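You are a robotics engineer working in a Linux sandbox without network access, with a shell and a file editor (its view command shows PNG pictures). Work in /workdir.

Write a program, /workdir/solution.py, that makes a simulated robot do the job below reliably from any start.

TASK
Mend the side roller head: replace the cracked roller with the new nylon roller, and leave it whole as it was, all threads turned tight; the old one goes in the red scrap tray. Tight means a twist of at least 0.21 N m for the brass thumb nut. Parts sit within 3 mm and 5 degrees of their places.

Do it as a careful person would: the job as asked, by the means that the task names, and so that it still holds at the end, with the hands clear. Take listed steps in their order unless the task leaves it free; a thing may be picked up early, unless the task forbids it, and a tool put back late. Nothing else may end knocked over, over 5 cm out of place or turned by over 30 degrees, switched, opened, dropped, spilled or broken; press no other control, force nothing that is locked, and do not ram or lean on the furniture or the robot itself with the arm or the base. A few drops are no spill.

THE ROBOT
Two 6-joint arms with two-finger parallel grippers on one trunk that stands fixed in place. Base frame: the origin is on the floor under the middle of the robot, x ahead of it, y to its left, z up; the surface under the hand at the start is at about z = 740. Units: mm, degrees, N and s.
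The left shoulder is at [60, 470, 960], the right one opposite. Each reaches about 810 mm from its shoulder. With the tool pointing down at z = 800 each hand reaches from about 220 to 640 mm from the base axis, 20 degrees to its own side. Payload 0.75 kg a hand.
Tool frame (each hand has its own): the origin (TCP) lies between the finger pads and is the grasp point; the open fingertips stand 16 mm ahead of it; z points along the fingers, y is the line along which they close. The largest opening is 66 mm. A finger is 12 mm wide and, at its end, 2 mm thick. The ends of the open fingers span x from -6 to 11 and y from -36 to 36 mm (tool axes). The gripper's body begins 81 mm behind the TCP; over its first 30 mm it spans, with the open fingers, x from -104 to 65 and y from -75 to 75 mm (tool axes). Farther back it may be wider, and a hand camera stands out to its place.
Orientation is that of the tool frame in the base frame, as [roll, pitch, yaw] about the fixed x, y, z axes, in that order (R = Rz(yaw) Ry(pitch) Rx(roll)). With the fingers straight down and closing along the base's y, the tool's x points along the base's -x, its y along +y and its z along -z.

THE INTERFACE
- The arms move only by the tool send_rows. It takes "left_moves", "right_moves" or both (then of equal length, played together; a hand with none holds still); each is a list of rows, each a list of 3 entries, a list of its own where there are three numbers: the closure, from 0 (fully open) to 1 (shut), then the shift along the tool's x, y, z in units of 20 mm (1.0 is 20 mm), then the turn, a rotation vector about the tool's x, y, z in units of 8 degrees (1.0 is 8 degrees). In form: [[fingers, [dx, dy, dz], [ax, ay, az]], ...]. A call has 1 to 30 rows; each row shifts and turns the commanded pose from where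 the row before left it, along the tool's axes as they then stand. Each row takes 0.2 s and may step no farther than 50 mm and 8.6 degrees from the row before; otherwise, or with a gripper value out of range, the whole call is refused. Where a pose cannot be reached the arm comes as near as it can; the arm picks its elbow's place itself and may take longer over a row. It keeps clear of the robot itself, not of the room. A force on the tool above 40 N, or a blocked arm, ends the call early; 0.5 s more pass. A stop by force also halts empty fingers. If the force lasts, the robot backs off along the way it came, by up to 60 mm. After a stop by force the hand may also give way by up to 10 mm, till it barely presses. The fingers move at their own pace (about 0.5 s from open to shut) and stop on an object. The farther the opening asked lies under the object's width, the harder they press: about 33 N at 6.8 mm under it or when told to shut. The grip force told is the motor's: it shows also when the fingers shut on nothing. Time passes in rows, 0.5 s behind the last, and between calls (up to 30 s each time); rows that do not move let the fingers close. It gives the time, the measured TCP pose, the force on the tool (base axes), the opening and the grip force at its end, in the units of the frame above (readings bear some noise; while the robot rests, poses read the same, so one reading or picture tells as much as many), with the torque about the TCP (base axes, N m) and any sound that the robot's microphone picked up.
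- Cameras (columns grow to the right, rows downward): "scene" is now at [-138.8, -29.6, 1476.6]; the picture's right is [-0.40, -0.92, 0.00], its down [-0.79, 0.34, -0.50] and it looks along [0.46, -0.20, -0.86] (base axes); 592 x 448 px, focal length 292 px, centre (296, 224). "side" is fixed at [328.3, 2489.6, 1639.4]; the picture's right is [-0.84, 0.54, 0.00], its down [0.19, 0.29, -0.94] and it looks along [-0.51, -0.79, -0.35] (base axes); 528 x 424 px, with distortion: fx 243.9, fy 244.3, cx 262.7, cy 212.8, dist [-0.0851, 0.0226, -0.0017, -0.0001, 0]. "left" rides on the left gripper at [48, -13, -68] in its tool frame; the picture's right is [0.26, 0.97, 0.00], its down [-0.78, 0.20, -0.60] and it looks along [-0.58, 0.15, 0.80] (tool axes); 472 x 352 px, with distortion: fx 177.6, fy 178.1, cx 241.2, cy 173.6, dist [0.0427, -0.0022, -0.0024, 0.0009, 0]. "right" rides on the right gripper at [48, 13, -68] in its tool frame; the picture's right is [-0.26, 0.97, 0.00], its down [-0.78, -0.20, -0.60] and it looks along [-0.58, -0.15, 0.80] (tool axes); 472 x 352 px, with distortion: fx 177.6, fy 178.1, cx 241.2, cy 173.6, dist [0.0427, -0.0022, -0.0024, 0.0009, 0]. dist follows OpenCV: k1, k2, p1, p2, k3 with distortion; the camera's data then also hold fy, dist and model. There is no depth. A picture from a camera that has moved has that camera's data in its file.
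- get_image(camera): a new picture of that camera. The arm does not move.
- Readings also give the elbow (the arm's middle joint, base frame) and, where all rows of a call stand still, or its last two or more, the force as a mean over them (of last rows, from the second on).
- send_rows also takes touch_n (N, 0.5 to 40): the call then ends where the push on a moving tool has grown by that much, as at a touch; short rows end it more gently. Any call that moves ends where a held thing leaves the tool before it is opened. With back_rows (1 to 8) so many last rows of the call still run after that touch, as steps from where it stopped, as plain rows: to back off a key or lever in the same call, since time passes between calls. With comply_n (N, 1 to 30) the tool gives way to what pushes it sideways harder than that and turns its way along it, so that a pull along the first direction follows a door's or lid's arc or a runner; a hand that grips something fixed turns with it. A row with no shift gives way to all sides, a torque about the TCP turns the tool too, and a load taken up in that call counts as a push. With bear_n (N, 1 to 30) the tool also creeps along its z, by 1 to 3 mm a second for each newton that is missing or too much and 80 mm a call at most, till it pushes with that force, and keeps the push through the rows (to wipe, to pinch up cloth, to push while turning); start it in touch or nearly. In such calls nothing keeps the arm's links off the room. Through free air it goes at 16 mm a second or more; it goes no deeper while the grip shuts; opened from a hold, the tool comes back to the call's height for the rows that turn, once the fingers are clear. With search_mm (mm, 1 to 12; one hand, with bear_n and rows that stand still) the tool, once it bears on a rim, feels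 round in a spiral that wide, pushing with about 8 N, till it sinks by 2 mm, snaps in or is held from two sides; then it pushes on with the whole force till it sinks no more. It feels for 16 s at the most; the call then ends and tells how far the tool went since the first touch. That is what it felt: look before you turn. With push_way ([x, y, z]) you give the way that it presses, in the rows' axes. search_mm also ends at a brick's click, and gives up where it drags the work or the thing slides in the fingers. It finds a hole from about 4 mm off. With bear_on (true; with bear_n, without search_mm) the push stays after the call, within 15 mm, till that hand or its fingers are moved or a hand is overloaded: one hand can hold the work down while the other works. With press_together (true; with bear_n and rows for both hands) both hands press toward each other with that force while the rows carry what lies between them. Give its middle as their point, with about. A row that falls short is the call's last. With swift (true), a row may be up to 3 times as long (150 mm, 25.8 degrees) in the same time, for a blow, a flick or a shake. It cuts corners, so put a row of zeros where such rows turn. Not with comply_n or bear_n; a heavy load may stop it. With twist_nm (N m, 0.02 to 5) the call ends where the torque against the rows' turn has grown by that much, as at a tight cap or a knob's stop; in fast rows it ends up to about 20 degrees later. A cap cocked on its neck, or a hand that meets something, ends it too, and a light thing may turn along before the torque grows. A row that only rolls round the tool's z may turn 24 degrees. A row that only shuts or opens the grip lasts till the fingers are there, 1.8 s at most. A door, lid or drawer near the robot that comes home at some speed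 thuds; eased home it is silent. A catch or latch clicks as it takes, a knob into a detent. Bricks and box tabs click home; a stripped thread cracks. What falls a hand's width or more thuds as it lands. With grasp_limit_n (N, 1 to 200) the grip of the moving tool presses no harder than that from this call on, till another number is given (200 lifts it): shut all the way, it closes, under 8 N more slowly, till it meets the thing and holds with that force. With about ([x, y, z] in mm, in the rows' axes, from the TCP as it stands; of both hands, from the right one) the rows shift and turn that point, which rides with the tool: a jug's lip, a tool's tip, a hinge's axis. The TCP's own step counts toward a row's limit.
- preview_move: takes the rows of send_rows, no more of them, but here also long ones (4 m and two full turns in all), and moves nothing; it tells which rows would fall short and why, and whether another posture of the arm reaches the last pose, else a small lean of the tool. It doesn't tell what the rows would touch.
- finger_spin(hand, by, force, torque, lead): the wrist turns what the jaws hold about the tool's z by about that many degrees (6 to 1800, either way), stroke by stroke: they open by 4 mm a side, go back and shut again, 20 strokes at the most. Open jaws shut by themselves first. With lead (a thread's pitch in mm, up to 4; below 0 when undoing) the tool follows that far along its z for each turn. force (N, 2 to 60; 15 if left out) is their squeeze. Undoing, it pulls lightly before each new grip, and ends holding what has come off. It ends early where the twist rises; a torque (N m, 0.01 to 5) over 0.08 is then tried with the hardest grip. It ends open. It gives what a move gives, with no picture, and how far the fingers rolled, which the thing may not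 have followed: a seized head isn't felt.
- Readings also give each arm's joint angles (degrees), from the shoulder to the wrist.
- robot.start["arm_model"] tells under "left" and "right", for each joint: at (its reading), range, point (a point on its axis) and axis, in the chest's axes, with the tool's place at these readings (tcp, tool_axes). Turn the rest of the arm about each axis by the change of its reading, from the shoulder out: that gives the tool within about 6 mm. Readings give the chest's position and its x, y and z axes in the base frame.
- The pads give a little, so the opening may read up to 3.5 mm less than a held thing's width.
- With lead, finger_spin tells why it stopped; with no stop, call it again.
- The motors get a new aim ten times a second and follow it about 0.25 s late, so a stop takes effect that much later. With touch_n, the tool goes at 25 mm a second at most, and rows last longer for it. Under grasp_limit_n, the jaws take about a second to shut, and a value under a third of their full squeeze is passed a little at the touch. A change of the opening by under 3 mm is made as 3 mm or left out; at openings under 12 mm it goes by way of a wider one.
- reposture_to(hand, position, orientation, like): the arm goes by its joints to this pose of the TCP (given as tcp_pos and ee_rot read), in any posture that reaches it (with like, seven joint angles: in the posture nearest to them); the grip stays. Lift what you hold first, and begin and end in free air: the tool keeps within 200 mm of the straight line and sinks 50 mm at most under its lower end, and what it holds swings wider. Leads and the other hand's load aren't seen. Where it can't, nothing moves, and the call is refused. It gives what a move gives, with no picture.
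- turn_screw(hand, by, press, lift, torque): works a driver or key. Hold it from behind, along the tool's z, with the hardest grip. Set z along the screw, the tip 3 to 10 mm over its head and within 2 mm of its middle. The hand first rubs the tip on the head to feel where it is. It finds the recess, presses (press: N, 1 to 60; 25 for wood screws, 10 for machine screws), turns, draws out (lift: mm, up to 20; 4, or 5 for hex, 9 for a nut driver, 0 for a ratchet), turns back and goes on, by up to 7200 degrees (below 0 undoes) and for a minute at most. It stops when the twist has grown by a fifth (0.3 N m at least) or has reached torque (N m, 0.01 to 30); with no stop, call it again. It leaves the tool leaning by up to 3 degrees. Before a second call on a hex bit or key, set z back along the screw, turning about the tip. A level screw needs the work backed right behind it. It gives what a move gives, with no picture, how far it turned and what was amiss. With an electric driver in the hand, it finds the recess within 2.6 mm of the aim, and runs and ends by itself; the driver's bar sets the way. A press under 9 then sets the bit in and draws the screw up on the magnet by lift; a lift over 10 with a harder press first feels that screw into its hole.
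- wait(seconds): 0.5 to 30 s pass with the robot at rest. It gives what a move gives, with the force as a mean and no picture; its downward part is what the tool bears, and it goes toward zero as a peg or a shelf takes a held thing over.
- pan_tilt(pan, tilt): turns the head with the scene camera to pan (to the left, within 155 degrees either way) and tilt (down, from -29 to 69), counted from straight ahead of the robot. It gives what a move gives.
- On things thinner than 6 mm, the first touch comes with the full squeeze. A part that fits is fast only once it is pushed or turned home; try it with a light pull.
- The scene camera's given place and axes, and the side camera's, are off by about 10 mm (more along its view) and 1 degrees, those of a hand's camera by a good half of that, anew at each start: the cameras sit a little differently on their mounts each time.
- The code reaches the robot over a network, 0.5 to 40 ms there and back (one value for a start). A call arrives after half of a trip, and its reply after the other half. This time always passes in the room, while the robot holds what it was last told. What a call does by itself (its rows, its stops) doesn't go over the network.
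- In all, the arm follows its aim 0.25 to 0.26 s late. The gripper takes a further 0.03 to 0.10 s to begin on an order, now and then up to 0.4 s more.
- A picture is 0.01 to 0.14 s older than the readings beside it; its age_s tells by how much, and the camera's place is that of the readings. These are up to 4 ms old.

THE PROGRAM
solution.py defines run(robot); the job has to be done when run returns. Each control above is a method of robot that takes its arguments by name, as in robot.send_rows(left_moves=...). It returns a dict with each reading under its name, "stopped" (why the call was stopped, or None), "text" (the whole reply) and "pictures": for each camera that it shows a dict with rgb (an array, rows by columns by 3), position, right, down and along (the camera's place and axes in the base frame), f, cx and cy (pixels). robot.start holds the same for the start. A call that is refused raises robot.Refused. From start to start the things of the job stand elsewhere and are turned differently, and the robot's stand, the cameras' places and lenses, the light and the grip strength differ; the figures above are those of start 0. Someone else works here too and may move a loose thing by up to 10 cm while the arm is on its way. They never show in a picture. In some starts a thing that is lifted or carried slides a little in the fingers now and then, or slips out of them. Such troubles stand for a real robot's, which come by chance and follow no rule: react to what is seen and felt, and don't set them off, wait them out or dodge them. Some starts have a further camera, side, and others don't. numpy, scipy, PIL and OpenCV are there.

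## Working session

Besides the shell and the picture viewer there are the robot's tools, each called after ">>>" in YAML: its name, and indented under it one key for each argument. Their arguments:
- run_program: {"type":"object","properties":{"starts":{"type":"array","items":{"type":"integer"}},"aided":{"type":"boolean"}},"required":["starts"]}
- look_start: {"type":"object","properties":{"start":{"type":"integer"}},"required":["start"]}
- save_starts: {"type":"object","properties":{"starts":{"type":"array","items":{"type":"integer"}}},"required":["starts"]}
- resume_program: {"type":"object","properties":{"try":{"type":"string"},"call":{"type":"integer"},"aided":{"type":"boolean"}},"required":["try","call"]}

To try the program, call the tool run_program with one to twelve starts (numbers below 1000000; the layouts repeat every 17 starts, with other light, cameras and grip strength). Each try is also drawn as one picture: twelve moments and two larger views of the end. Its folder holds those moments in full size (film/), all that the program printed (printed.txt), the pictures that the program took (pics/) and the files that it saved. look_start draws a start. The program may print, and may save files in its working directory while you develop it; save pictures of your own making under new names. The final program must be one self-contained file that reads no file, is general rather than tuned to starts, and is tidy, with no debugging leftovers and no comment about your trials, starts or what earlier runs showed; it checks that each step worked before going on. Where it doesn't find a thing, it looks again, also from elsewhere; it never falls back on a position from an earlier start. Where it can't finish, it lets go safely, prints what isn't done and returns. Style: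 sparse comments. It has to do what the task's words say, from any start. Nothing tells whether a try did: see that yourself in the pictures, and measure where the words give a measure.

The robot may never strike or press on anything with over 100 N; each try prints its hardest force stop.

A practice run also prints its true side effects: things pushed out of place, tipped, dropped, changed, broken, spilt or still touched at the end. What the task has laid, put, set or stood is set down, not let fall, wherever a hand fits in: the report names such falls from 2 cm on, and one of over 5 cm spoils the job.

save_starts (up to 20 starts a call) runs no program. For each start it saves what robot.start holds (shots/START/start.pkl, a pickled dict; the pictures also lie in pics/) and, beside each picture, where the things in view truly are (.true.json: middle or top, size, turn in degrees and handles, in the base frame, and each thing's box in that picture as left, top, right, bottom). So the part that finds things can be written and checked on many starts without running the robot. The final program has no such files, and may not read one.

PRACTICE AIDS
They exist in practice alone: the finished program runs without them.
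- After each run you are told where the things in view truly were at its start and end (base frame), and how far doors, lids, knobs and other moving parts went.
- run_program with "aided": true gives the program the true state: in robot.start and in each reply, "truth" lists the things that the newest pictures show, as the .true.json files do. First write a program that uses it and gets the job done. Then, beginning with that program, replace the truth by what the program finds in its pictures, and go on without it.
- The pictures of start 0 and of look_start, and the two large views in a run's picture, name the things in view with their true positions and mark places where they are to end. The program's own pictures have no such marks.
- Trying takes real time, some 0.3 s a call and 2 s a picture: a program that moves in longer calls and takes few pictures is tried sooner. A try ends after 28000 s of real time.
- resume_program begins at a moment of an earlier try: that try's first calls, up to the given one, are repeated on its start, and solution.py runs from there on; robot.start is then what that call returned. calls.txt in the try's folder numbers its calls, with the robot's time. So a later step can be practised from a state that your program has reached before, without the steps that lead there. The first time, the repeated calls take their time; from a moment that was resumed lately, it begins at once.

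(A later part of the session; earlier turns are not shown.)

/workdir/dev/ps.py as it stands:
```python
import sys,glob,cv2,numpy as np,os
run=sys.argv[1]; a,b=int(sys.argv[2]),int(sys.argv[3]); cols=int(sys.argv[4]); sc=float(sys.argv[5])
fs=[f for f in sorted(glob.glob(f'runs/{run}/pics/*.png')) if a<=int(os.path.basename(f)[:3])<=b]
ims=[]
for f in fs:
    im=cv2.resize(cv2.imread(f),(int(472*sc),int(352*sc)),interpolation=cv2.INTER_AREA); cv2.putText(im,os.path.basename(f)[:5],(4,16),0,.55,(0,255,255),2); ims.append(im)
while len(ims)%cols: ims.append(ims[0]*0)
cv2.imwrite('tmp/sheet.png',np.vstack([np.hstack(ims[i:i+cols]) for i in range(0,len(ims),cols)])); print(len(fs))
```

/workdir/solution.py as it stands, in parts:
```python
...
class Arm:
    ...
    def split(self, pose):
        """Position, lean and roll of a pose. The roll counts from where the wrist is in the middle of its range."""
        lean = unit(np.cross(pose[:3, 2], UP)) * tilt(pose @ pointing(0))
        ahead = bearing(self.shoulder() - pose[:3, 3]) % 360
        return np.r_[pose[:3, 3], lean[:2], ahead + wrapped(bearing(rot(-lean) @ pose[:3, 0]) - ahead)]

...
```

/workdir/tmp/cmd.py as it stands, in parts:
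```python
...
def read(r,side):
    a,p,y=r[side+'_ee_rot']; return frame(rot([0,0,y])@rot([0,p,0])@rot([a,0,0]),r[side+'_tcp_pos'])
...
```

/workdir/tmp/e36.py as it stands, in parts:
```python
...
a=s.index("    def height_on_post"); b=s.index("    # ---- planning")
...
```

View /workdir/tmp/s1.png

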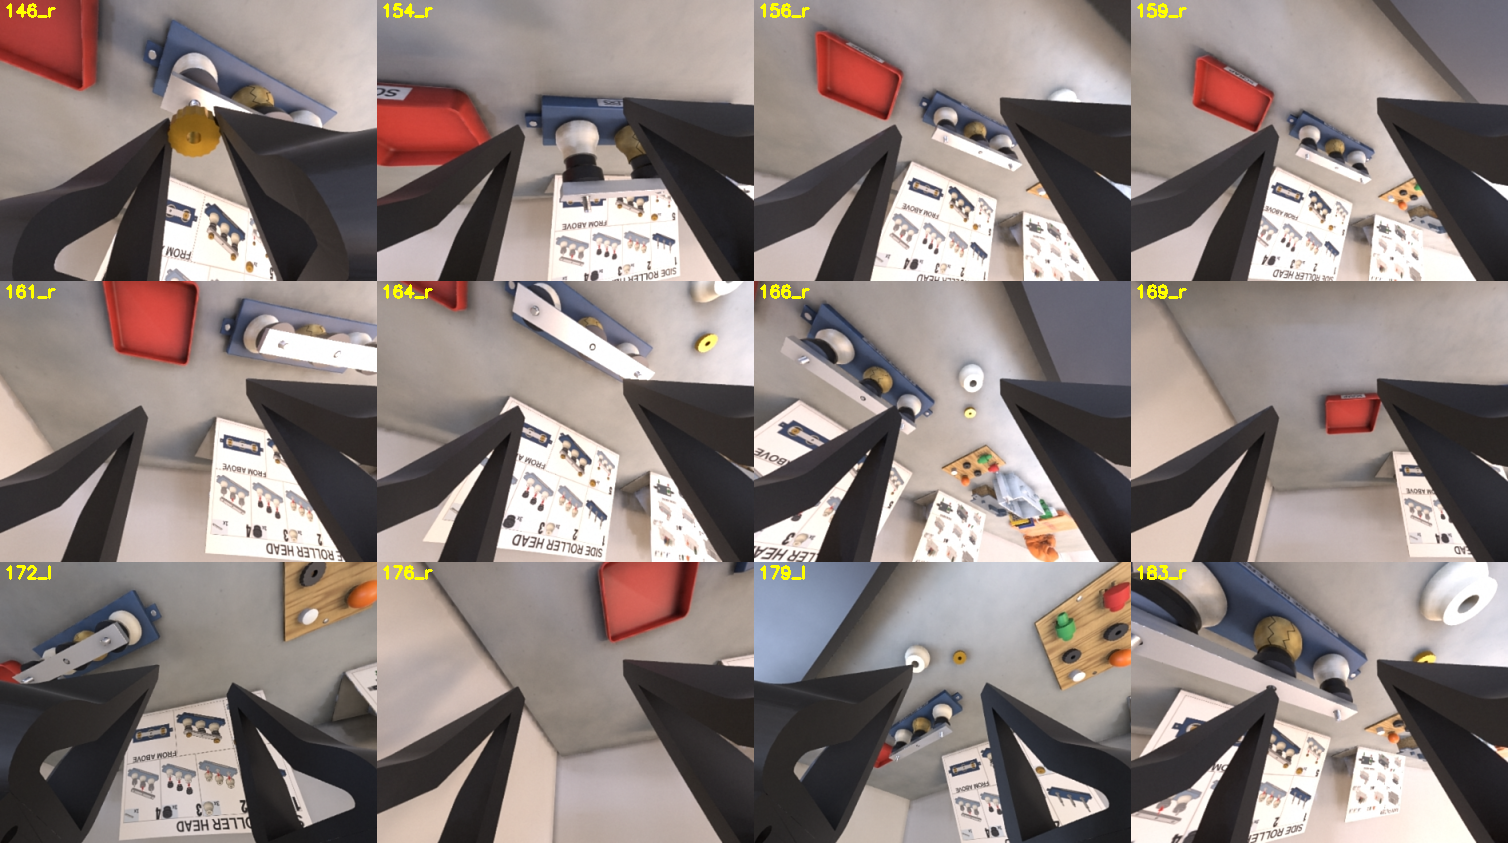

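View /workdir/tmp/sheet.png

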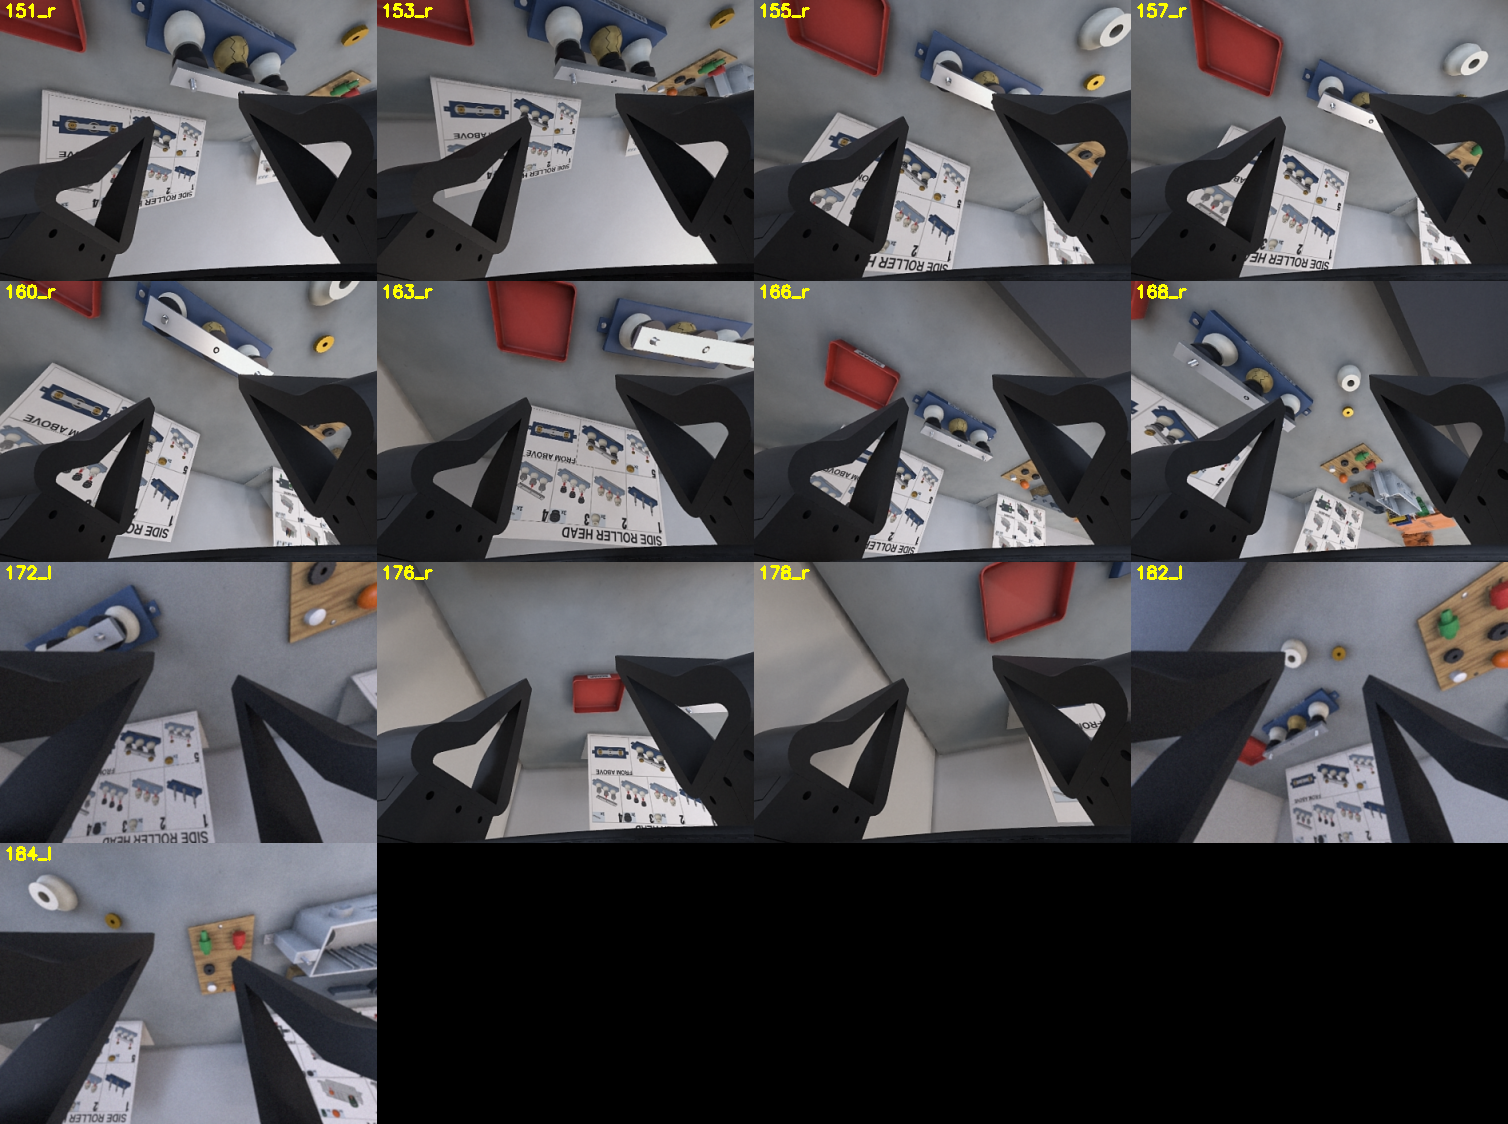

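```bash
cd /workdir && cat dev/slips.py; grep -h "left the tool" runs/*/out.txt | cut -c1-330 | tail -8; echo; grep -c "left the tool" runs/*/out.txt | grep -v ":0" | tr '\n' ' '; cat dev/harness.py
```

```text
exec(open('/workdir/tmp/lib2.py').read())
import re
np.set_printoptions(precision=0)
for d in sorted(sum([glob.glob('/workdir/runs/'+a+'*') for a in sys.argv[1:]],[])):
    run=d.split('/')[-1]; out=open(d+'/out.txt').read().splitlines()
    ev=[(int(re.match(r'\[(\d+)',l)[1]),i) for i,l in enumerate(out) if 'left the tool' in l]
    if not ev: continue
    L=log(run); j=load_job(run,max(int(f.split('job')[-1][:-4]) for f in glob.glob(d+'/job*.pkl')))
    for n,i in ev:
        side=next(k for k in L[n][1] if k.endswith('_moves'))[:-6]; arm=getattr(j,side); arm.note(L[n][2]); P=arm.pose()
        step=[l for l in out[:i] if '=====' in l][-1].split('=====')[1].strip()
        key='brass' if 'nut' in step else 'bar' if 'bar' in step else 'steel' if 'steel' in step else 'crack' if 'crack' in step else 'nylon'
        k=n
        while not(L[k][0]=='send_rows' and side+'_moves' in L[k][1] and L[k][1][side+'_moves'][0][0]<.7): k-=1
        seen=[]
        for name,a,r in L[n:n+40]:
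            for t in (r.get('truth') or []) if name=='get_image' else []:
                if key in t['name']:
                    c=np.array(t['centre'])-arm.head[:3,3]; e=(tuple((c/8).round()),round(t['tilt']/10))
                    if e not in [s[0] for s in seen] and not(abs(c[0])<4 and abs(abs(c[1])-85)<4 and t['tilt']<3 and c[2]<116 and key!='bar'): seen.append((e,f"{c} tilt{t['tilt']:.0f}"))
        print(run,n,step[:26],'tcp',P[:3,3],f"dt{L[n][2]['time_s']-L[k+1][2]['time_s']:.1f}",'->',*[s[1] for s in seen[:2]])
    _L.clear()
[358 t=673 r=716]       NOTE {'stopped in row 4 (left hand)': 'the held thing left the tool; the commanded pose is now the measured one'} 
[123 t=266 r=370]       NOTE {'stopped in row 1 (right hand)': 'the held thing left the tool; the commanded pose is now the measured one'} 
[39 t=95 r=229]       NOTE {'stopped in row 7 (left hand)': 'the held thing left the tool; the commanded pose is now the measured one'} 
[117 t=279 r=376]       NOTE {'stopped in row 7 (right hand)': 'the held thing left the tool; the commanded pose is now the measured one'} 
[382 t=788 r=835]       NOTE {'stopped in row 4 (left hand)': 'the held thing left the tool; the commanded pose is now the measured one'} 
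[215 t=468 r=536]       NOTE {'stopped in row 8 (right hand)': 'the held thing left the tool; the commanded pose is now the measured one'} 
[247 t=483 r=556]       NOTE {'heard': 'thud', 'stopped in row 8 (right hand)': 'the held thing left the tool; the commanded pose is now the measured one'} 
[117 t=269 r=250]       NOTE {'heard': 'thud', 'stopped in row 12 (right hand)': 'the held thing left the tool; the commanded pose is now the measured one'} 

runs/021_start5/out.txt:1 runs/023_start1/out.txt:1 runs/025_start10/out.txt:2 runs/025_start3/out.txt:1 runs/025_start7/out.txt:2 runs/026_start10/out.txt:1 runs/026_start12/out.txt:2 runs/026_start14/out.txt:2 runs/026_start16/out.txt:1 runs/026_start3/out.txt:1 runs/026_start5/out.txt:2 runs/026_start7/out.txt:2 runs/034_start10/out.txt:1 runs/035_start1/out.txt:1 runs/035_start12/out.txt:2 runs/035_start14/out.txt:1 runs/035_start2/out.txt:2 runs/035_start21/out.txt:1 runs/035_start22/out.txt:1 runs/035_start3/out.txt:1 runs/035_start5/out.txt:1 runs/037_start23/out.txt:1 runs/037_start25/out.txt:3 runs/037_start26/out.txt:3 runs/037_start27/out.txt:1 runs/037_start29/out.txt:1 runs/037_start31/out.txt:1 runs/037_start32/out.txt:1 runs/037_start33/out.txt:1 runs/037_start36/out.txt:1 runs/040_start45/out.txt:1 runs/042_start106/out.txt:1 

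# ================= development harness =================
import sys, time, pickle, traceback
np.set_printoptions(precision=2, suppress=True, linewidth=220)
LOG = []
T0 = time.time()


class Proxy:
    def __init__(s, robot):
        s._r = robot; s.start = robot.start; s.Refused = robot.Refused; s.n = 0; s.t = robot.start.get('time_s', 0); s.truth = None
        LOG.append(('start', {}, robot.start))

    def __getattr__(s, name):
        def f(**k):
            r = getattr(s._r, name)(**k); s.n += 1; s.t = r.get('time_s', s.t); s.truth = r.get('truth') or s.truth
            LOG.append((name, k, r)); return r
        return f


def dump(view, name, uv=None, agrees=None, scale=2):
    img = cv2.resize(view.rgb, None, fx=scale, fy=scale, interpolation=cv2.INTER_CUBIC)
    if uv is not None:
        for i, (u, v) in enumerate(uv):
            ok = agrees is None or agrees[i]
            cv2.circle(img, (int(round((u + .5) * scale - .5)), int(round((v + .5) * scale - .5))), 1, (0, 255, 0) if ok else (255, 0, 0), -1)
    cv2.imwrite(name + '.jpg', img[..., ::-1])


def say(*a):
    print(f'[{ROBOT.n} t={ROBOT.t:.0f} r={time.time() - T0:.0f}]', *a, flush=True)


def wrap(robot, body):
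    global ROBOT
    ROBOT = Proxy(robot); old = sys.stdout; sys.stdout = open('out.txt', 'w')
    try:
        body(ROBOT)
    except Exception:
        traceback.print_exc(file=sys.stdout); print(traceback.format_exc()[-300:], file=old)
    finally:
        sys.stdout.flush(); sys.stdout = old
        pickle.dump(LOG, open('log.pkl', 'wb'))
```

```bash
cd /workdir && tail -45 runs/046_start116/calls.txt | tr '\n' ';'; ls runs/046_start116/pics/*.png | xargs -n1 basename | tail -14 | tr '\n' ' '; python dev/ps.py 046_start116 175 300 4 .8
```

```text
162 333.0 s send_rows;163 334.1 s send_rows;164 334.2 s get_image;165 337.4 s send_rows;166 337.5 s get_image;167 338.9 s send_rows;168 340.9 s send_rows;169 342.1 s send_rows;170 343.4 s send_rows;171 347.8 s send_rows;172 347.9 s get_image;173 351.5 s send_rows;174 352.4 s send_rows;175 352.5 s get_image;176 354.1 s send_rows;177 354.1 s get_image;178 355.9 s send_rows;179 356.9 s send_rows;180 357.9 s send_rows;181 358.9 s send_rows;182 359.8 s send_rows;183 361.5 s send_rows;184 364.2 s send_rows;185 365.3 s send_rows;186 367.6 s send_rows;187 368.7 s send_rows;188 370.9 s send_rows;189 372.0 s send_rows;190 374.3 s send_rows;191 375.5 s send_rows;192 377.8 s send_rows;193 379.0 s send_rows;194 381.2 s send_rows;195 382.4 s send_rows;196 384.6 s send_rows;197 385.7 s send_rows;198 387.9 s send_rows;199 389.1 s send_rows;200 391.5 s send_rows;201 392.7 s send_rows;202 395.1 s send_rows;203 396.2 s send_rows;204 398.6 s send_rows;205 399.7 s send_rows;206 402.0 s send_rows;123_right.png 152_right.png 154_right.png 162_right.png 164_right.png 174_right.png 176_right.png 184_right.png 186_right.png 195_right.png 197_right.png 204_right.png 207_right.png 209_right.png 8
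```

View /workdir/tmp/sheet.png

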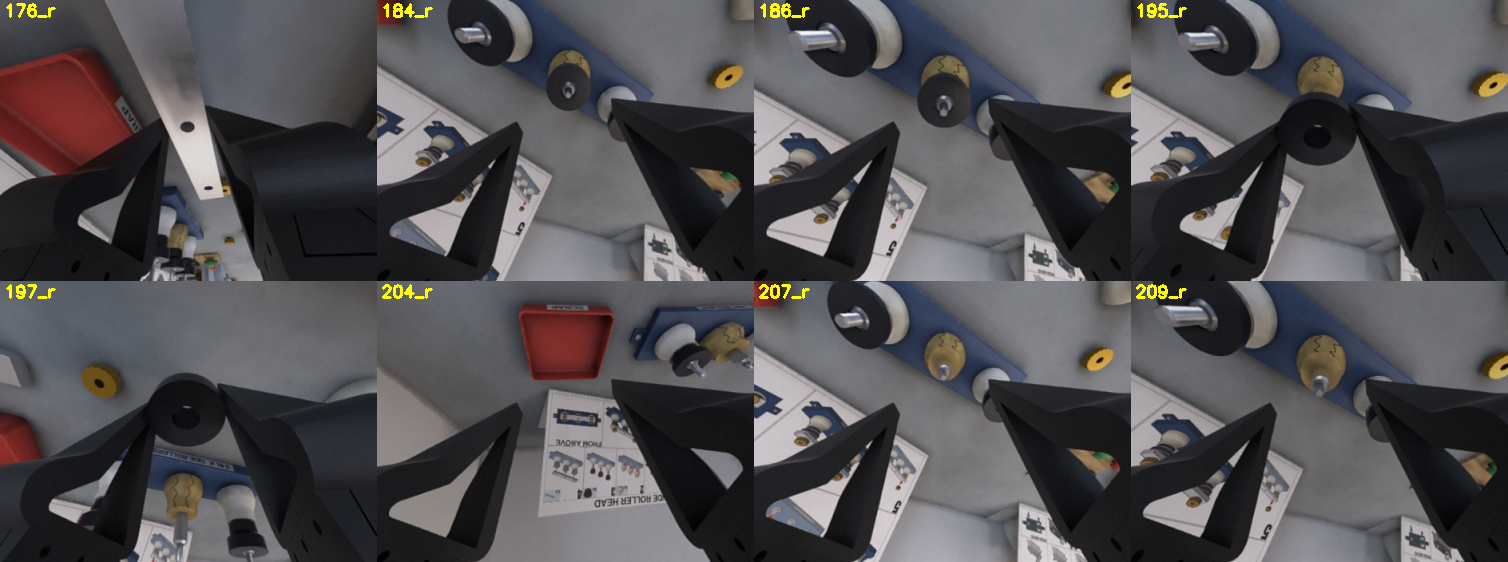

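```bash
cd /workdir && cat > dev/probe.py <<'E'
def run(robot):
    print(robot.start['text'][:1500])
    robot.get_image(camera='right')
    robot.get_image(camera='scene')
E
cp dev/probe.py solution.py
python - <<'E'
import glob,re
for d in sorted(glob.glob('/workdir/runs/0[2-4]*')):
    try: out=open(d+'/out.txt').read().splitlines()
    except: continue
    for i,l in enumerate(out):
        if 'left the tool' in l:
            step=[x for x in out[:i] if '=====' in x and 'checkpoint' not in x]
            step=step[-1].split('=====')[1].strip()[:34] if step else '?'
            raised=[re.sub(r'\[.*?\]','',x).split()[0] for x in out[i:i+8] if 'RAISED' in x]
            tr=next((re.search(r'TRUE (.*?)( (head|part)|$)',x)[1] for x in out[i:i+60] if 'TRUE [' in x),'')
            print(d[-12:],l.split(']')[0],step,raised,tr[:70])
E
```

```text
s/021_start5 [116 t=238 r=182 take off the right thumb nut ['draw_off', 'unscrew'] 
s/023_start1 [25 t=555 r=390 refit the tie bar [] 
/025_start10 [89 t=154 r=116 take off the left thumb nut ['set_down'] 
/025_start10 [140 t=252 r=186 take off the right thumb nut ['set_down'] 
s/025_start3 [55 t=102 r=79 take off the left thumb nut ['draw_off', 'unscrew'] 
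s/025_start7 [322 t=624 r=532 refit and tighten the right thumb  ['slip_on'] 
s/025_start7 [494 t=983 r=800 refit and tighten the left thumb n [] 
/026_start10 [79 t=136 r=107 take off the left thumb nut ['swing_open', 'stroke', 'unscrew', 'reach_for'] 
/026_start12 [99 t=194 r=146 take off the right thumb nut [] 
/026_start12 [129 t=231 r=177 take off the tie bar ['set_down'] 
/026_start14 [148 t=333 r=259 take off the right thumb nut ['set_down'] 
/026_start14 [164 t=356 r=276 take off the right thumb nut ['set_down'] 
/026_start16 [297 t=561 r=466 fit the new roller ['regain'] 
s/026_start3 [150 t=247 r=188 take off the tie bar ['draw_off'] 
s/026_start5 [139 t=242 r=187 take off the steel roller ['set_down'] 
s/026_start5 [219 t=344 r=277 refit the steel roller ['slip_on'] 
s/026_start7 [96 t=244 r=196 take off the left thumb nut ['set_down'] 
s/026_start7 [445 t=776 r=586 refit and tighten the left thumb n ['stroke', 'screw_down'] 
/034_start10 [19 t=158 r=14 take off the left thumb nut ['stroke', 'unscrew'] 
s/035_start1 [197 t=380 r=376 fit the new roller ['slip_on'] [-128.  127.   21.]t0
/035_start12 [60 t=146 r=211 take off the left thumb nut ['stroke', 'unscrew'] [-96. 264.  11.]t0 [ 18. -79. 116.]t0
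/035_start12 [87 t=184 r=236 take off the left thumb nut ['set_down'] [-96. 264.  11.]t0 [ 18. -79. 116.]t0
/035_start14 [407 t=794 r=719 refit and tighten the left thumb n ['slip_on'] [-68. 146.  11.]t0 [-28. -93. 115.]t0
s/035_start2 [139 t=358 r=356 take off the right thumb nut ['stroke', 'unscrew'] 
s/035_start2 [157 t=380 r=368 take off the right thumb nut ['stroke', 'unscrew'] 
/035_start21 [116 t=265 r=306 take off the right thumb nut ['stroke', 'unscrew'] 
/035_start22 [97 t=221 r=260 take off the right thumb nut ['set_down'] [-129. -117.    8.]t0 [-100.  -93.   15.]t90
s/035_start3 [145 t=291 r=319 take off the steel roller ['draw_off'] [-10.   3. 100.]t16 
s/035_start5 [233 t=418 r=415 refit the tie bar ['pick_up'] [-107. -339.    6.]t0
/037_start23 [41 t=96 r=242 lay the new roller ready ['set_down', 'free_hand'] [170. 166.  20.]t0
/037_start25 [67 t=156 r=280 take off the left thumb nut ['set_down'] [-112.  -81.   16.]t90
/037_start25 [169 t=382 r=469 take off the tie bar ['set_down'] [-110. -292.    9.]t0
/037_start25 [276 t=542 r=618 refit the tie bar ['pick_up'] [-108. -294.    8.]t0
/037_start26 [39 t=95 r=244 lay the new roller ready ['set_down', 'make_handy'] [-125.  141.   20.]t0
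/037_start26 [195 t=388 r=463 fit the new roller ['slip_on'] [-134.  112.   20.]t0
/037_start26 [212 t=440 r=523 fit the new roller ['pick_up'] [-132.  110.   20.]t0
/037_start27 [358 t=673 r=716 refit and tighten the left thumb n ['pick_up'] [-92. 223.  12.]t0
/037_start29 [123 t=266 r=370 take off the tie bar ['set_down'] [ -4.   6. 115.]t8 
/037_start31 [39 t=95 r=229 lay the new roller ready ['set_down', 'make_handy'] [-120.  173.   21.]t0
/037_start32 [117 t=279 r=376 take off the right thumb nut ['stroke', 'unscrew'] 
/037_start33 [382 t=788 r=835 refit and tighten the left thumb n ['pick_up'] [-118.  194.    9.]t0
/037_start36 [215 t=468 r=536 fit the new roller ['slip_on'] [-81. 128.  19.]t0
/040_start45 [247 t=483 r=556 refit the tie bar ['slip_on'] [ -97. -231.    4.]t0
042_start106 [117 t=269 r=250 take off the right thumb nut ['set_down'] [-111.  201.    9.]t0 [-100. -109.   10.]t0
```

>>> resume_program:
  try: "046_start116"
  call: 184
  aided: true

```text
start 116: the program ran to its end; ended at 364 s after 2 calls; force stops 0; side effects: none; picture: runs/047_start116/film.png
truly, at the start (base frame, mm): nylon roller middle [450.0, 15.0, 784.0], turned -90.0 degrees; steel roller middle [450.0, 15.0, 818.0], turned -90.0 degrees; nylon roller middle [333.0, 153.0, 760.0], turned -20.0 degrees; nylon roller middle [450.0, -155.0, 784.0], turned -90.0 degrees; steel roller middle [450.0, -155.0, 818.0], turned -90.0 degrees; tie bar middle [450.0, -70.0, 839.0], turned -90.0 degrees; brass thumb nut middle [450.0, 15.0, 853.0], turned -90.0 degrees; brass thumb nut middle [450.0, -155.0, 853.0], turned -90.0 degrees; cracked roller middle [450.0, -70.0, 784.0], turned -90.0 degrees; former scrap top [465.0, -345.0, 744.0], turned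 -90.0 degrees; hose spigot middle [433.0, 336.0, 765.0], turned -90.0 degrees; red scrap tray middle [465.0, -345.0, 755.0], turned -90.0 degrees; drain plug middle [443.0, 408.0, 765.0], turned -90.0 degrees
truly, at the end (base frame, mm): nylon roller middle [450.0, 15.0, 784.0], turned -90.0 degrees; steel roller middle [450.0, 15.0, 818.0], turned -90.0 degrees; nylon roller middle [273.0, 68.0, 760.0], turned -55.0 degrees; nylon roller middle [450.0, -155.0, 784.0], turned -90.0 degrees; steel roller middle [450.0, -155.0, 818.0], turned -90.0 degrees; tie bar middle [342.0, -369.0, 746.0], turned -90.0 degrees; brass thumb nut middle [341.0, 129.0, 748.0], turned -173.0 degrees; brass thumb nut middle [326.0, -188.0, 748.0], turned -160.0 degrees; cracked roller middle [450.0, -70.0, 784.0], turned -87.0 degrees; former scrap top [465.0, -345.0, 744.0], turned -90.0 degrees; red scrap tray middle [465.0, -345.0, 755.0], turned -90.0 degrees; roller leaflet middle [724.0, -206.0, 873.0], turned -105.0 degrees; hose spigot middle [433.0, 336.0, 765.0], turned -90.0 degrees; drain plug middle [443.0, 408.0, 765.0], turned -90.0 degrees; black thumb nut middle [510.0, 408.0, 756.0], turned 90.0 degrees; float ball middle [573.0, 408.0, 769.0], turned 90.0 degrees
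time_s: 364.2
left_tcp_pos: [236.4, 347.8, 1002.3]
left_ee_rot: [-175.2, -2.3, 151.8]
left_ft_force: [-0.4, 0.2, 0.8]
left_moment: [0.0, 0.0, 0.0]
left_width: 49.0
left_gripper_force: 0.1
left_joint angles: [30.2, -25.1, 0.0, 125.8, 4.9, 81.5, 1.1]
left_elbow: [-2.8, 507.1, 1257.1]
right_tcp_pos: [447.7, -66.8, 845.8]
right_ee_rot: [178.5, 1.4, -133.6]
right_ft_force: [1.7, 1.3, -0.5]
right_moment: [0.16, 0.38, 0.06]
right_width: 15.8
right_gripper_force: 33.2
right_joint angles: [45.6, 48.2, 0.0, 55.4, 1.6, 75.1, -1.3]
right_elbow: [243.9, -282.1, 1115.8]
right joints allow a turn about the tool's z of: [170.0, -170.0]
chest position: [0.1, 0.1, 959.8]
chest axes: [[1.0, 0.0, -0.0001], [0.0, 1.0, 0.0], [0.0001, 0.0, 1.0]]
stopped in row 9 (right hand): the held thing left the tool; the commanded pose is now the measured one
```

```bash
cd /workdir && cat > dev/probe.py <<'E'
import time
def run(robot):
    s=robot.start
    print({k:v for k,v in s.items() if k.startswith(('stopped','heard','right_tcp','right_ee','right_wid','time'))})
    for i in range(26):
        r=robot.get_image(camera='scene')
        t=r.get('truth') or []
        t=t if isinstance(t,list) else t['things']
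        print(r.get('time_s'),[(a['centre'],a.get('tilt')) for a in t if 'brass' in a['name']])
        time.sleep(.2 if i<14 else .5)
E
cp dev/probe.py solution.py
```

```text
(no output)
```

>>> resume_program:
  try: "046_start115"
  call: 119
  aided: true

```text
start 115: the program ran to its end; ended at 271 s after 26 calls; force stops 0; side effects: former nut on the floor; picture: runs/048_start115/film.png
truly, at the start (base frame, mm): nylon roller middle [450.0, 15.0, 784.0], turned -90.0 degrees; steel roller middle [450.0, 15.0, 818.0], turned -90.0 degrees; nylon roller middle [400.0, 114.0, 760.0], turned 136.0 degrees; steel roller middle [450.0, -70.0, 818.0], turned -90.0 degrees; nylon roller middle [450.0, -155.0, 784.0], turned -90.0 degrees; steel roller middle [450.0, -155.0, 818.0], turned -90.0 degrees; tie bar middle [450.0, -70.0, 839.0], turned -90.0 degrees; brass thumb nut middle [450.0, 15.0, 853.0], turned -90.0 degrees; brass thumb nut middle [450.0, -155.0, 853.0], turned -90.0 degrees; cracked roller middle [450.0, -70.0, 784.0], turned -90.0 degrees; former scrap top [465.0, -345.0, 744.0], turned -90.0 degrees; red scrap tray middle [465.0, -345.0, 755.0], turned -90.0 degrees; hose spigot middle [433.0, 336.0, 765.0], turned -90.0 degrees; drain plug middle [443.0, 408.0, 765.0], turned -90.0 degrees
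truly, at the end (base frame, mm): nylon roller middle [450.0, 15.0, 784.0], turned -90.0 degrees; steel roller middle [450.0, 15.0, 818.0], turned -90.0 degrees; nylon roller middle [298.0, 69.0, 760.0], turned 124.0 degrees; steel roller middle [450.0, -70.0, 818.0], turned -90.0 degrees; nylon roller middle [450.0, -155.0, 784.0], turned -90.0 degrees; steel roller middle [450.0, -155.0, 818.0], turned -90.0 degrees; tie bar middle [450.0, -70.0, 839.0], turned -90.0 degrees; brass thumb nut middle [357.0, 147.0, 748.0], turned 158.0 degrees; brass thumb nut middle [-901.0, -247.0, 15.0], turned 122.0 degrees; cracked roller middle [450.0, -70.0, 784.0], turned -90.0 degrees; former scrap top [465.0, -345.0, 744.0], turned -90.0 degrees; red scrap tray middle [465.0, -345.0, 755.0], turned -90.0 degrees; hose spigot middle [433.0, 336.0, 765.0], turned -90.0 degrees; drain plug middle [443.0, 408.0, 765.0], turned -90.0 degrees; float ball middle [573.0, 408.0, 769.0], turned 90.0 degrees; vent cap middle [573.0, 336.0, 757.0], turned 90.0 degrees
{'stopped': 'stopped in row 6 (right hand): the held thing left the tool; the commanded pose is now the measured one', 'time_s': 261.6, 'right_tcp_pos': [384.2, -168.0, 898.1], 'right_ee_rot': [-177.4, 1.5, -107.3], 'right_width': 17.4, 'heard': 'thud', 'stopped in row 6 (right hand)': 'the held thing left the tool; the commanded pose is now the measured one'}
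None [([357.0, 147.0, 748.0], 0), ([75.0, -472.0, 412.0], 84)]
None [([357.0, 147.0, 748.0], 0), ([-58.0, -461.0, 114.0], 149)]
None [([357.0, 147.0, 748.0], 0), ([-258.0, -368.0, 49.0], 62)]
None [([357.0, 147.0, 748.0], 0), ([-418.0, -285.0, 18.0], 121)]
None [([357.0, 147.0, 748.0], 0), ([-539.0, -168.0, 42.0], 84)]
None [([357.0, 147.0, 748.0], 0), ([-647.0, -76.0, 24.0], 89)]
None [([357.0, 147.0, 748.0], 0), ([-779.0, -43.0, 15.0], 87)]
None [([357.0, 147.0, 748.0], 0), ([-919.0, -20.0, 15.0], 90)]
None [([357.0, 147.0, 748.0], 0), ([-1046.0, 0.0, 15.0], 90)]
None [([357.0, 147.0, 748.0], 0), ([-1019.0, -56.0, 15.0], 90)]
None [([357.0, 147.0, 748.0], 0), ([-1004.0, -80.0, 15.0], 90)]
None [([357.0, 147.0, 748.0], 0), ([-990.0, -102.0, 15.0], 90)]
None [([357.0, 147.0, 748.0], 0), ([-977.0, -124.0, 15.0], 90)]
None [([357.0, 147.0, 748.0], 0), ([-965.0, -143.0, 15.0], 90)]
None [([357.0, 147.0, 748.0], 0), ([-954.0, -161.0, 15.0], 90)]
None [([357.0, 147.0, 748.0], 0), ([-932.0, -195.0, 15.0], 90)]
None [([357.0, 147.0, 748.0], 0), ([-916.0, -221.0, 15.0], 90)]
None [([357.0, 147.0, 748.0], 0), ([-906.0, -238.0, 15.0], 90)]
None [([357.0, 147.0, 748.0], 0), ([-901.0, -246.0, 15.0], 90)]
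None [([357.0, 147.0, 748.0], 0), ([-901.0, -247.0, 15.0], 90)]
None [([357.0, 147.0, 748.0], 0), ([-901.0, -247.0, 15.0], 90)]
None [([357.0, 147.0, 748.0], 0), ([-901.0, -247.0, 15.0], 90)]
None [([357.0, 147.0, 748.0], 0), ([-901.0, -247.0, 15.0], 90)]
None [([357.0, 147.0, 748.0], 0), ([-901.0, -247.0, 15.0], 90)]
None [([357.0, 147.0, 748.0], 0), ([-901.0, -247.0, 15.0], 90)]
None [([357.0, 147.0, 748.0], 0), ([-901.0, -247.0, 15.0], 90)]
```

>>> resume_program:
  try: "046_start117"
  call: 117
  aided: true

```text
start 117: the program ran to its end; ended at 265 s after 26 calls; force stops 0; side effects: former nut on the floor; picture: runs/049_start117/film.png
truly, at the start (base frame, mm): nylon roller middle [450.0, 15.0, 784.0], turned -90.0 degrees; steel roller middle [450.0, 15.0, 818.0], turned -90.0 degrees; nylon roller middle [466.0, 149.0, 760.0], turned 89.0 degrees; steel roller middle [450.0, -70.0, 818.0], turned -90.0 degrees; nylon roller middle [450.0, -155.0, 784.0], turned -90.0 degrees; steel roller middle [450.0, -155.0, 818.0], turned -90.0 degrees; tie bar middle [450.0, -70.0, 839.0], turned -90.0 degrees; brass thumb nut middle [450.0, 15.0, 853.0], turned -90.0 degrees; cracked roller middle [450.0, -70.0, 784.0], turned -90.0 degrees; former scrap top [465.0, -345.0, 744.0], turned -90.0 degrees; red scrap tray middle [465.0, -345.0, 755.0], turned -90.0 degrees
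truly, at the end (base frame, mm): nylon roller middle [450.0, 15.0, 784.0], turned -90.0 degrees; steel roller middle [450.0, 15.0, 818.0], turned -90.0 degrees; nylon roller middle [296.0, 70.0, 760.0], turned 68.0 degrees; steel roller middle [450.0, -70.0, 818.0], turned -90.0 degrees; nylon roller middle [450.0, -155.0, 784.0], turned -90.0 degrees; steel roller middle [450.0, -155.0, 818.0], turned -90.0 degrees; tie bar middle [450.0, -70.0, 839.0], turned -90.0 degrees; brass thumb nut middle [357.0, 149.0, 748.0], turned 168.0 degrees; cracked roller middle [450.0, -70.0, 784.0], turned -90.0 degrees; former scrap top [465.0, -345.0, 744.0], turned -90.0 degrees; red scrap tray middle [465.0, -345.0, 755.0], turned -90.0 degrees; drain plug middle [443.0, 408.0, 765.0], turned -90.0 degrees; roller leaflet middle [785.0, -166.0, 873.0], turned -97.0 degrees; black thumb nut middle [510.0, 336.0, 756.0], turned 90.0 degrees; vent cap middle [573.0, 336.0, 757.0], turned 90.0 degrees
{'stopped': 'stopped in row 1 (right hand): the held thing left the tool; the commanded pose is now the measured one', 'time_s': 255.9, 'right_tcp_pos': [447.4, -158.1, 886.4], 'right_ee_rot': [178.2, -1.6, -138.5], 'right_width': 17.6, 'heard': 'thud', 'stopped in row 1 (right hand)': 'the held thing left the tool; the commanded pose is now the measured one'}
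None [([357.0, 149.0, 748.0], 0)]
None [([357.0, 149.0, 748.0], 0)]
None [([357.0, 149.0, 748.0], 0)]
None [([357.0, 149.0, 748.0], 0)]
None [([357.0, 149.0, 748.0], 0)]
None [([357.0, 149.0, 748.0], 0)]
None [([357.0, 149.0, 748.0], 0)]
None [([357.0, 149.0, 748.0], 0)]
None [([357.0, 149.0, 748.0], 0)]
None [([357.0, 149.0, 748.0], 0)]
None [([357.0, 149.0, 748.0], 0)]
None [([357.0, 149.0, 748.0], 0)]
None [([357.0, 149.0, 748.0], 0)]
None [([357.0, 149.0, 748.0], 0)]
None [([357.0, 149.0, 748.0], 0)]
None [([357.0, 149.0, 748.0], 0)]
None [([357.0, 149.0, 748.0], 0)]
None [([357.0, 149.0, 748.0], 0)]
None [([357.0, 149.0, 748.0], 0)]
None [([357.0, 149.0, 748.0], 0)]
None [([357.0, 149.0, 748.0], 0)]
None [([357.0, 149.0, 748.0], 0)]
None [([357.0, 149.0, 748.0], 0)]
None [([357.0, 149.0, 748.0], 0)]
None [([357.0, 149.0, 748.0], 0)]
None [([357.0, 149.0, 748.0], 0)]
```

```bash
cd /workdir && cp tmp/solution_046.py solution.py && python - <<'E'
import glob,re,collections
import numpy as np
cnt=collections.Counter(); big=collections.defaultdict(list)
for d in sorted(glob.glob('/workdir/runs/03[5-9]*')+glob.glob('/workdir/runs/04[0-2]*')):
    try: out=open(d+'/out.txt').read().splitlines()
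    except: continue
    step='?'
    for l in out:
        if '=====' in l and 'checkpoint' not in l: step=l.split('=====')[1].strip()
        if ' observe ' in l:
            m=re.findall(r'part q([\d.]+) n(\d+) x\[(.*?)\]',l)
            if m:
                key='nut' if 'nut' in step else 'bar' if 'bar' in step else 'steel' if 'steel' in step else 'nylon'
                q,n,x=m[0]; x=np.array(x.split(),float); cnt[key]+=1
                if np.linalg.norm(x[:3])>3 or np.linalg.norm(x[3:])>7 or float(q)<.55: big[key].append((d[-11:],l.split()[0],q,x.round().astype(int).tolist()))
print(cnt)
for k,v in big.items():
    print(k,len(v))
    for e in v[:22]: print('  ',*e)
E
grep -n "take off the right thumb nut" -A42 runs/042_start102/out.txt | grep -v " stroke " | cut -c1-210 | head -30
```

```text
Counter({'nut': 386, 'nylon': 236, 'bar': 189, 'steel': 188})
nylon 15
   /035_start1 [38 0.84 [-9, -1, -1, -1, 1, 0]
   /035_start1 [196 0.95 [3, -1, -14, 0, -1, 0]
   035_start19 [200 0.96 [-3, 0, -1, 1, 5, 0]
   /035_start2 [249 0.76 [-4, 0, -1, 1, 7, 0]
   035_start22 [198 0.89 [-4, 0, -2, 0, 4, 0]
   /035_start5 [159 0.84 [-6, 0, -2, 0, 8, 0]
   /035_start7 [208 0.90 [0, 0, -3, -1, 1, 0]
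   037_start23 [38 0.05 [-1, 0, 1, 0, -1, 0]
   037_start23 [72 0.04 [4, 1, -6, 0, 4, 0]
   037_start29 [188 0.83 [1, 0, -7, 0, -2, 0]
   037_start32 [205 0.80 [-3, 0, -2, 0, 6, 0]
   039_start23 [50 0.90 [-1, 0, -4, 0, 2, 0]
   039_start40 [42 0.83 [-5, 0, -1, -1, 1, 0]
   039_start57 [42 0.82 [-3, 0, 0, 0, 1, 0]
   42_start102 [165 0.88 [-5, 0, -4, 0, 7, 0]
steel 12
   /035_start1 [158 0.86 [-3, 0, 1, 0, 8, 0]
   /035_start2 [227 0.79 [-3, 0, 0, 1, 3, 0]
   035_start22 [175 0.81 [-4, 0, 1, 1, 4, 0]
   035_start22 [257 0.45 [-4, 0, -1, 0, 3, 0]
   /035_start5 [138 0.83 [-4, 0, 0, 2, 5, 0]
   /036_start3 [18 0.42 [0, 0, 2, 1, 4, 0]
   /036_start3 [20 0.45 [-1, 0, 2, 1, 5, 0]
   037_start26 [158 0.48 [-2, 0, 3, -3, 0, 0]
   040_start39 [139 0.88 [-3, 0, -2, 1, 4, 0]
   040_start42 [155 0.85 [5, 0, -6, 0, -1, 0]
   040_start53 [176 0.91 [-3, 0, 1, 1, 3, 0]
   42_start102 [225 0.55 [-4, 0, -2, 0, 3, 0]
bar 7
   035_start19 [159 0.60 [4, 1, -3, 0, -4, -1]
   035_start22 [156 0.94 [0, 0, -4, 0, -1, 0]
   /035_start5 [119 0.90 [0, 0, -3, 0, -1, 0]
   /035_start5 [249 0.95 [0, 0, -4, 0, -1, 0]
   037_start24 [164 0.73 [2, 0, -3, 0, -5, -1]
   037_start29 [122 0.25 [5, 1, -9, 0, -5, -1]
   037_start29 [145 0.96 [0, 0, -3, 0, -2, 0]
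43:[70 t=158 r=153] ===== take off the right thumb nut
44-[74 t=167 r=159]   observe R -> view head q0.80 n443 x[-1.3  0.3  1.5  0.   0.3  0.2]
45-[76 t=168 r=160]   observe R -> view head q0.81 n414 x[-0.4 -0.  -0.1 -0.   0.   0. ]
46-[81 t=172 r=163]   glide [  0. -85. 134.] -> True tcp[ -0.8 -84.7 135. ] w48.8 F[0.1, 0.7, 0.3] tw-0.04
47-[81 t=172 r=163]  reach_for R right thumb nut [  0. -85. 134.] -> None tcp[ -0.8 -84.7 135. ] w48.8 F[0.1, 0.7, 0.3] tw-0.04
56-[102 t=234 r=215]   observe R -> view part q0.88 n64 x[ 0.   0.   0.2  0.5 -0.6 -0. ] | head q0.81 n387 x[ 0.3  0.1  0.3  0.  -0.  -0. ]
57-[102 t=234 r=215]  draw_off R right thumb nut -> None tcp[ -0.9 -84.6 153. ] w28.8 load[ -0.5 -84.2 134.7] tilt[-0.7  0. ] F[2.0, 1.7, -1.8] tw0.00
58-[102 t=234 r=215] unscrew R right thumb nut -> None tcp[ -0.9 -84.6 153. ] w28.8 load[ -0.5 -84.2 134.7] tilt[-0.7  0. ] F[2.0, 1.7, -1.8] tw0.00
59-[104 t=238 r=219]  observe R -> view part q0.81 n64 x[-0.1  0.1  0.3 -0.2  1.3  0. ] | head q0.66 n254 x[ 0.6  0.5 -0.4  0.1 -0.   0. ]
60-[106 t=241 r=222]       NOTE {'stopped in row 6 (right hand)': "the force on the tool changed by as much as was asked; the commanded pose now lies on the row's line, as far along as the tool got"} 
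61-[106 t=241 r=222]  lower R [-125. -120.    0.] 4 -> 1.56 tcp[-125.3 -120.6   19.5] w28.8 load[-125.3 -120.2    1.6] tilt[-0.3  0.1] F[-0.9, -1.6, 4.3] tw0.01
62-[107 t=242 r=223]  let_go R [-125.3 -120.2    1.6] -> None tcp[-125.  -120.1   19.4] w48.8 F[1.7, 0.7, -0.9] tw-0.02
63-[108 t=243 r=224] set_down R [-125. -120.    0.] -> True tcp[-127.9 -121.    60.8] w48.8 F[-0.5, 0.0, -2.7] tw0.01
64-[108 t=243 r=224] ===== checkpoint 4 call 108
65-[108 t=243 r=224] ===== take off the tie bar
66-[111 t=248 r=227]  observe R -> view head q0.85 n634 x[-0.2  0.5  0.9  0.   0.1 -0.1]
67-[113 t=249 r=228]  observe R -> view head q0.88 n533 x[-0.1  0.2  0.1 -0.1  0.  -0. ]
68-[118 t=254 r=231]  glide [  0.   -1.2 112.9] -> True tcp[ -0.6  -1.5 112.9] w48.8 F[2.0, 2.6, 1.0] tw-0.03
69-[118 t=254 r=231] reach_for R tie bar [  0.   -1.2 112.9] -> None tcp[ -0.6  -1.5 112.9] w48.8 F[2.0, 2.6, 1.0] tw-0.03
70-[119 t=255 r=232] clasp R tie bar -> True tcp[ -0.6  -1.5 112.8] w27.6 load[-0.5 -0.  93. ] tilt[ 0.  -0.1] yaw-89.84 F[-0.5, -0.1, 5.1] tw0.05
71-[122 t=258 r=236]  observe R -> view head q0.93 n90 x[-0.6  0.1  0.1  0.   0.1  0. ] | part q0.91 n141 x[ 0.5 -0.1 -1.  -0.1 -3.5 -0.5]
72-[122 t=258 r=236] draw_off R tie bar -> None tcp[ -0.9  -1.7 151.9] w27.6 load[ -1.   -0.8 131.1] tilt[-4.   0.3] yaw-89.77 F[-0.3, 0.8, -3.3] tw-0.03
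73-[124 t=263 r=242]  observe R -> view part q0.96 n141 x[-0.2  0.1 -0.2  0.2  0.1 -0. ] | head q0.64 n760 x[-0.5  0.6  0.4 -0.1 -0.1  0. ]
74-[126 t=266 r=245]       NOTE {'stopped in row 6 (right hand)': "the force on the tool changed by as much as was asked; the commanded pose now lies on the row's line, as far along as the tool got"} 
75-[126 t=266 r=245]  lower R [-110. -300.    0.] 4 -> 0.42 tcp[-111.5 -302.2   21.4] w27.6 load[-111.7 -299.8    0.4] tilt[0.  0.4] yaw-90.26 F[0.8, 0.9, 1.1] tw-0.02
76-[127 t=267 r=246]  let_go R [-111.7 -299.8    0.4] -> None tcp[-111.2 -303.    21.3] w47.6 F[0.5, 0.1, -1.5] tw-0.03
77-[128 t=268 r=247] set_down R [-110. -300.    0.] -> True tcp[-115.1 -304.4   63.6] w47.6 F[-0.8, -0.1, -2.5] tw0.00
78-[128 t=268 r=247] ===== checkpoint 5 call 128
79-[128 t=268 r=247] ===== take off the steel roller
80-[131 t=274 r=251]  observe R -> view head q0.72 n859 x[-0.4 -0.1 -0.4  0.   0.1  0.1]
```

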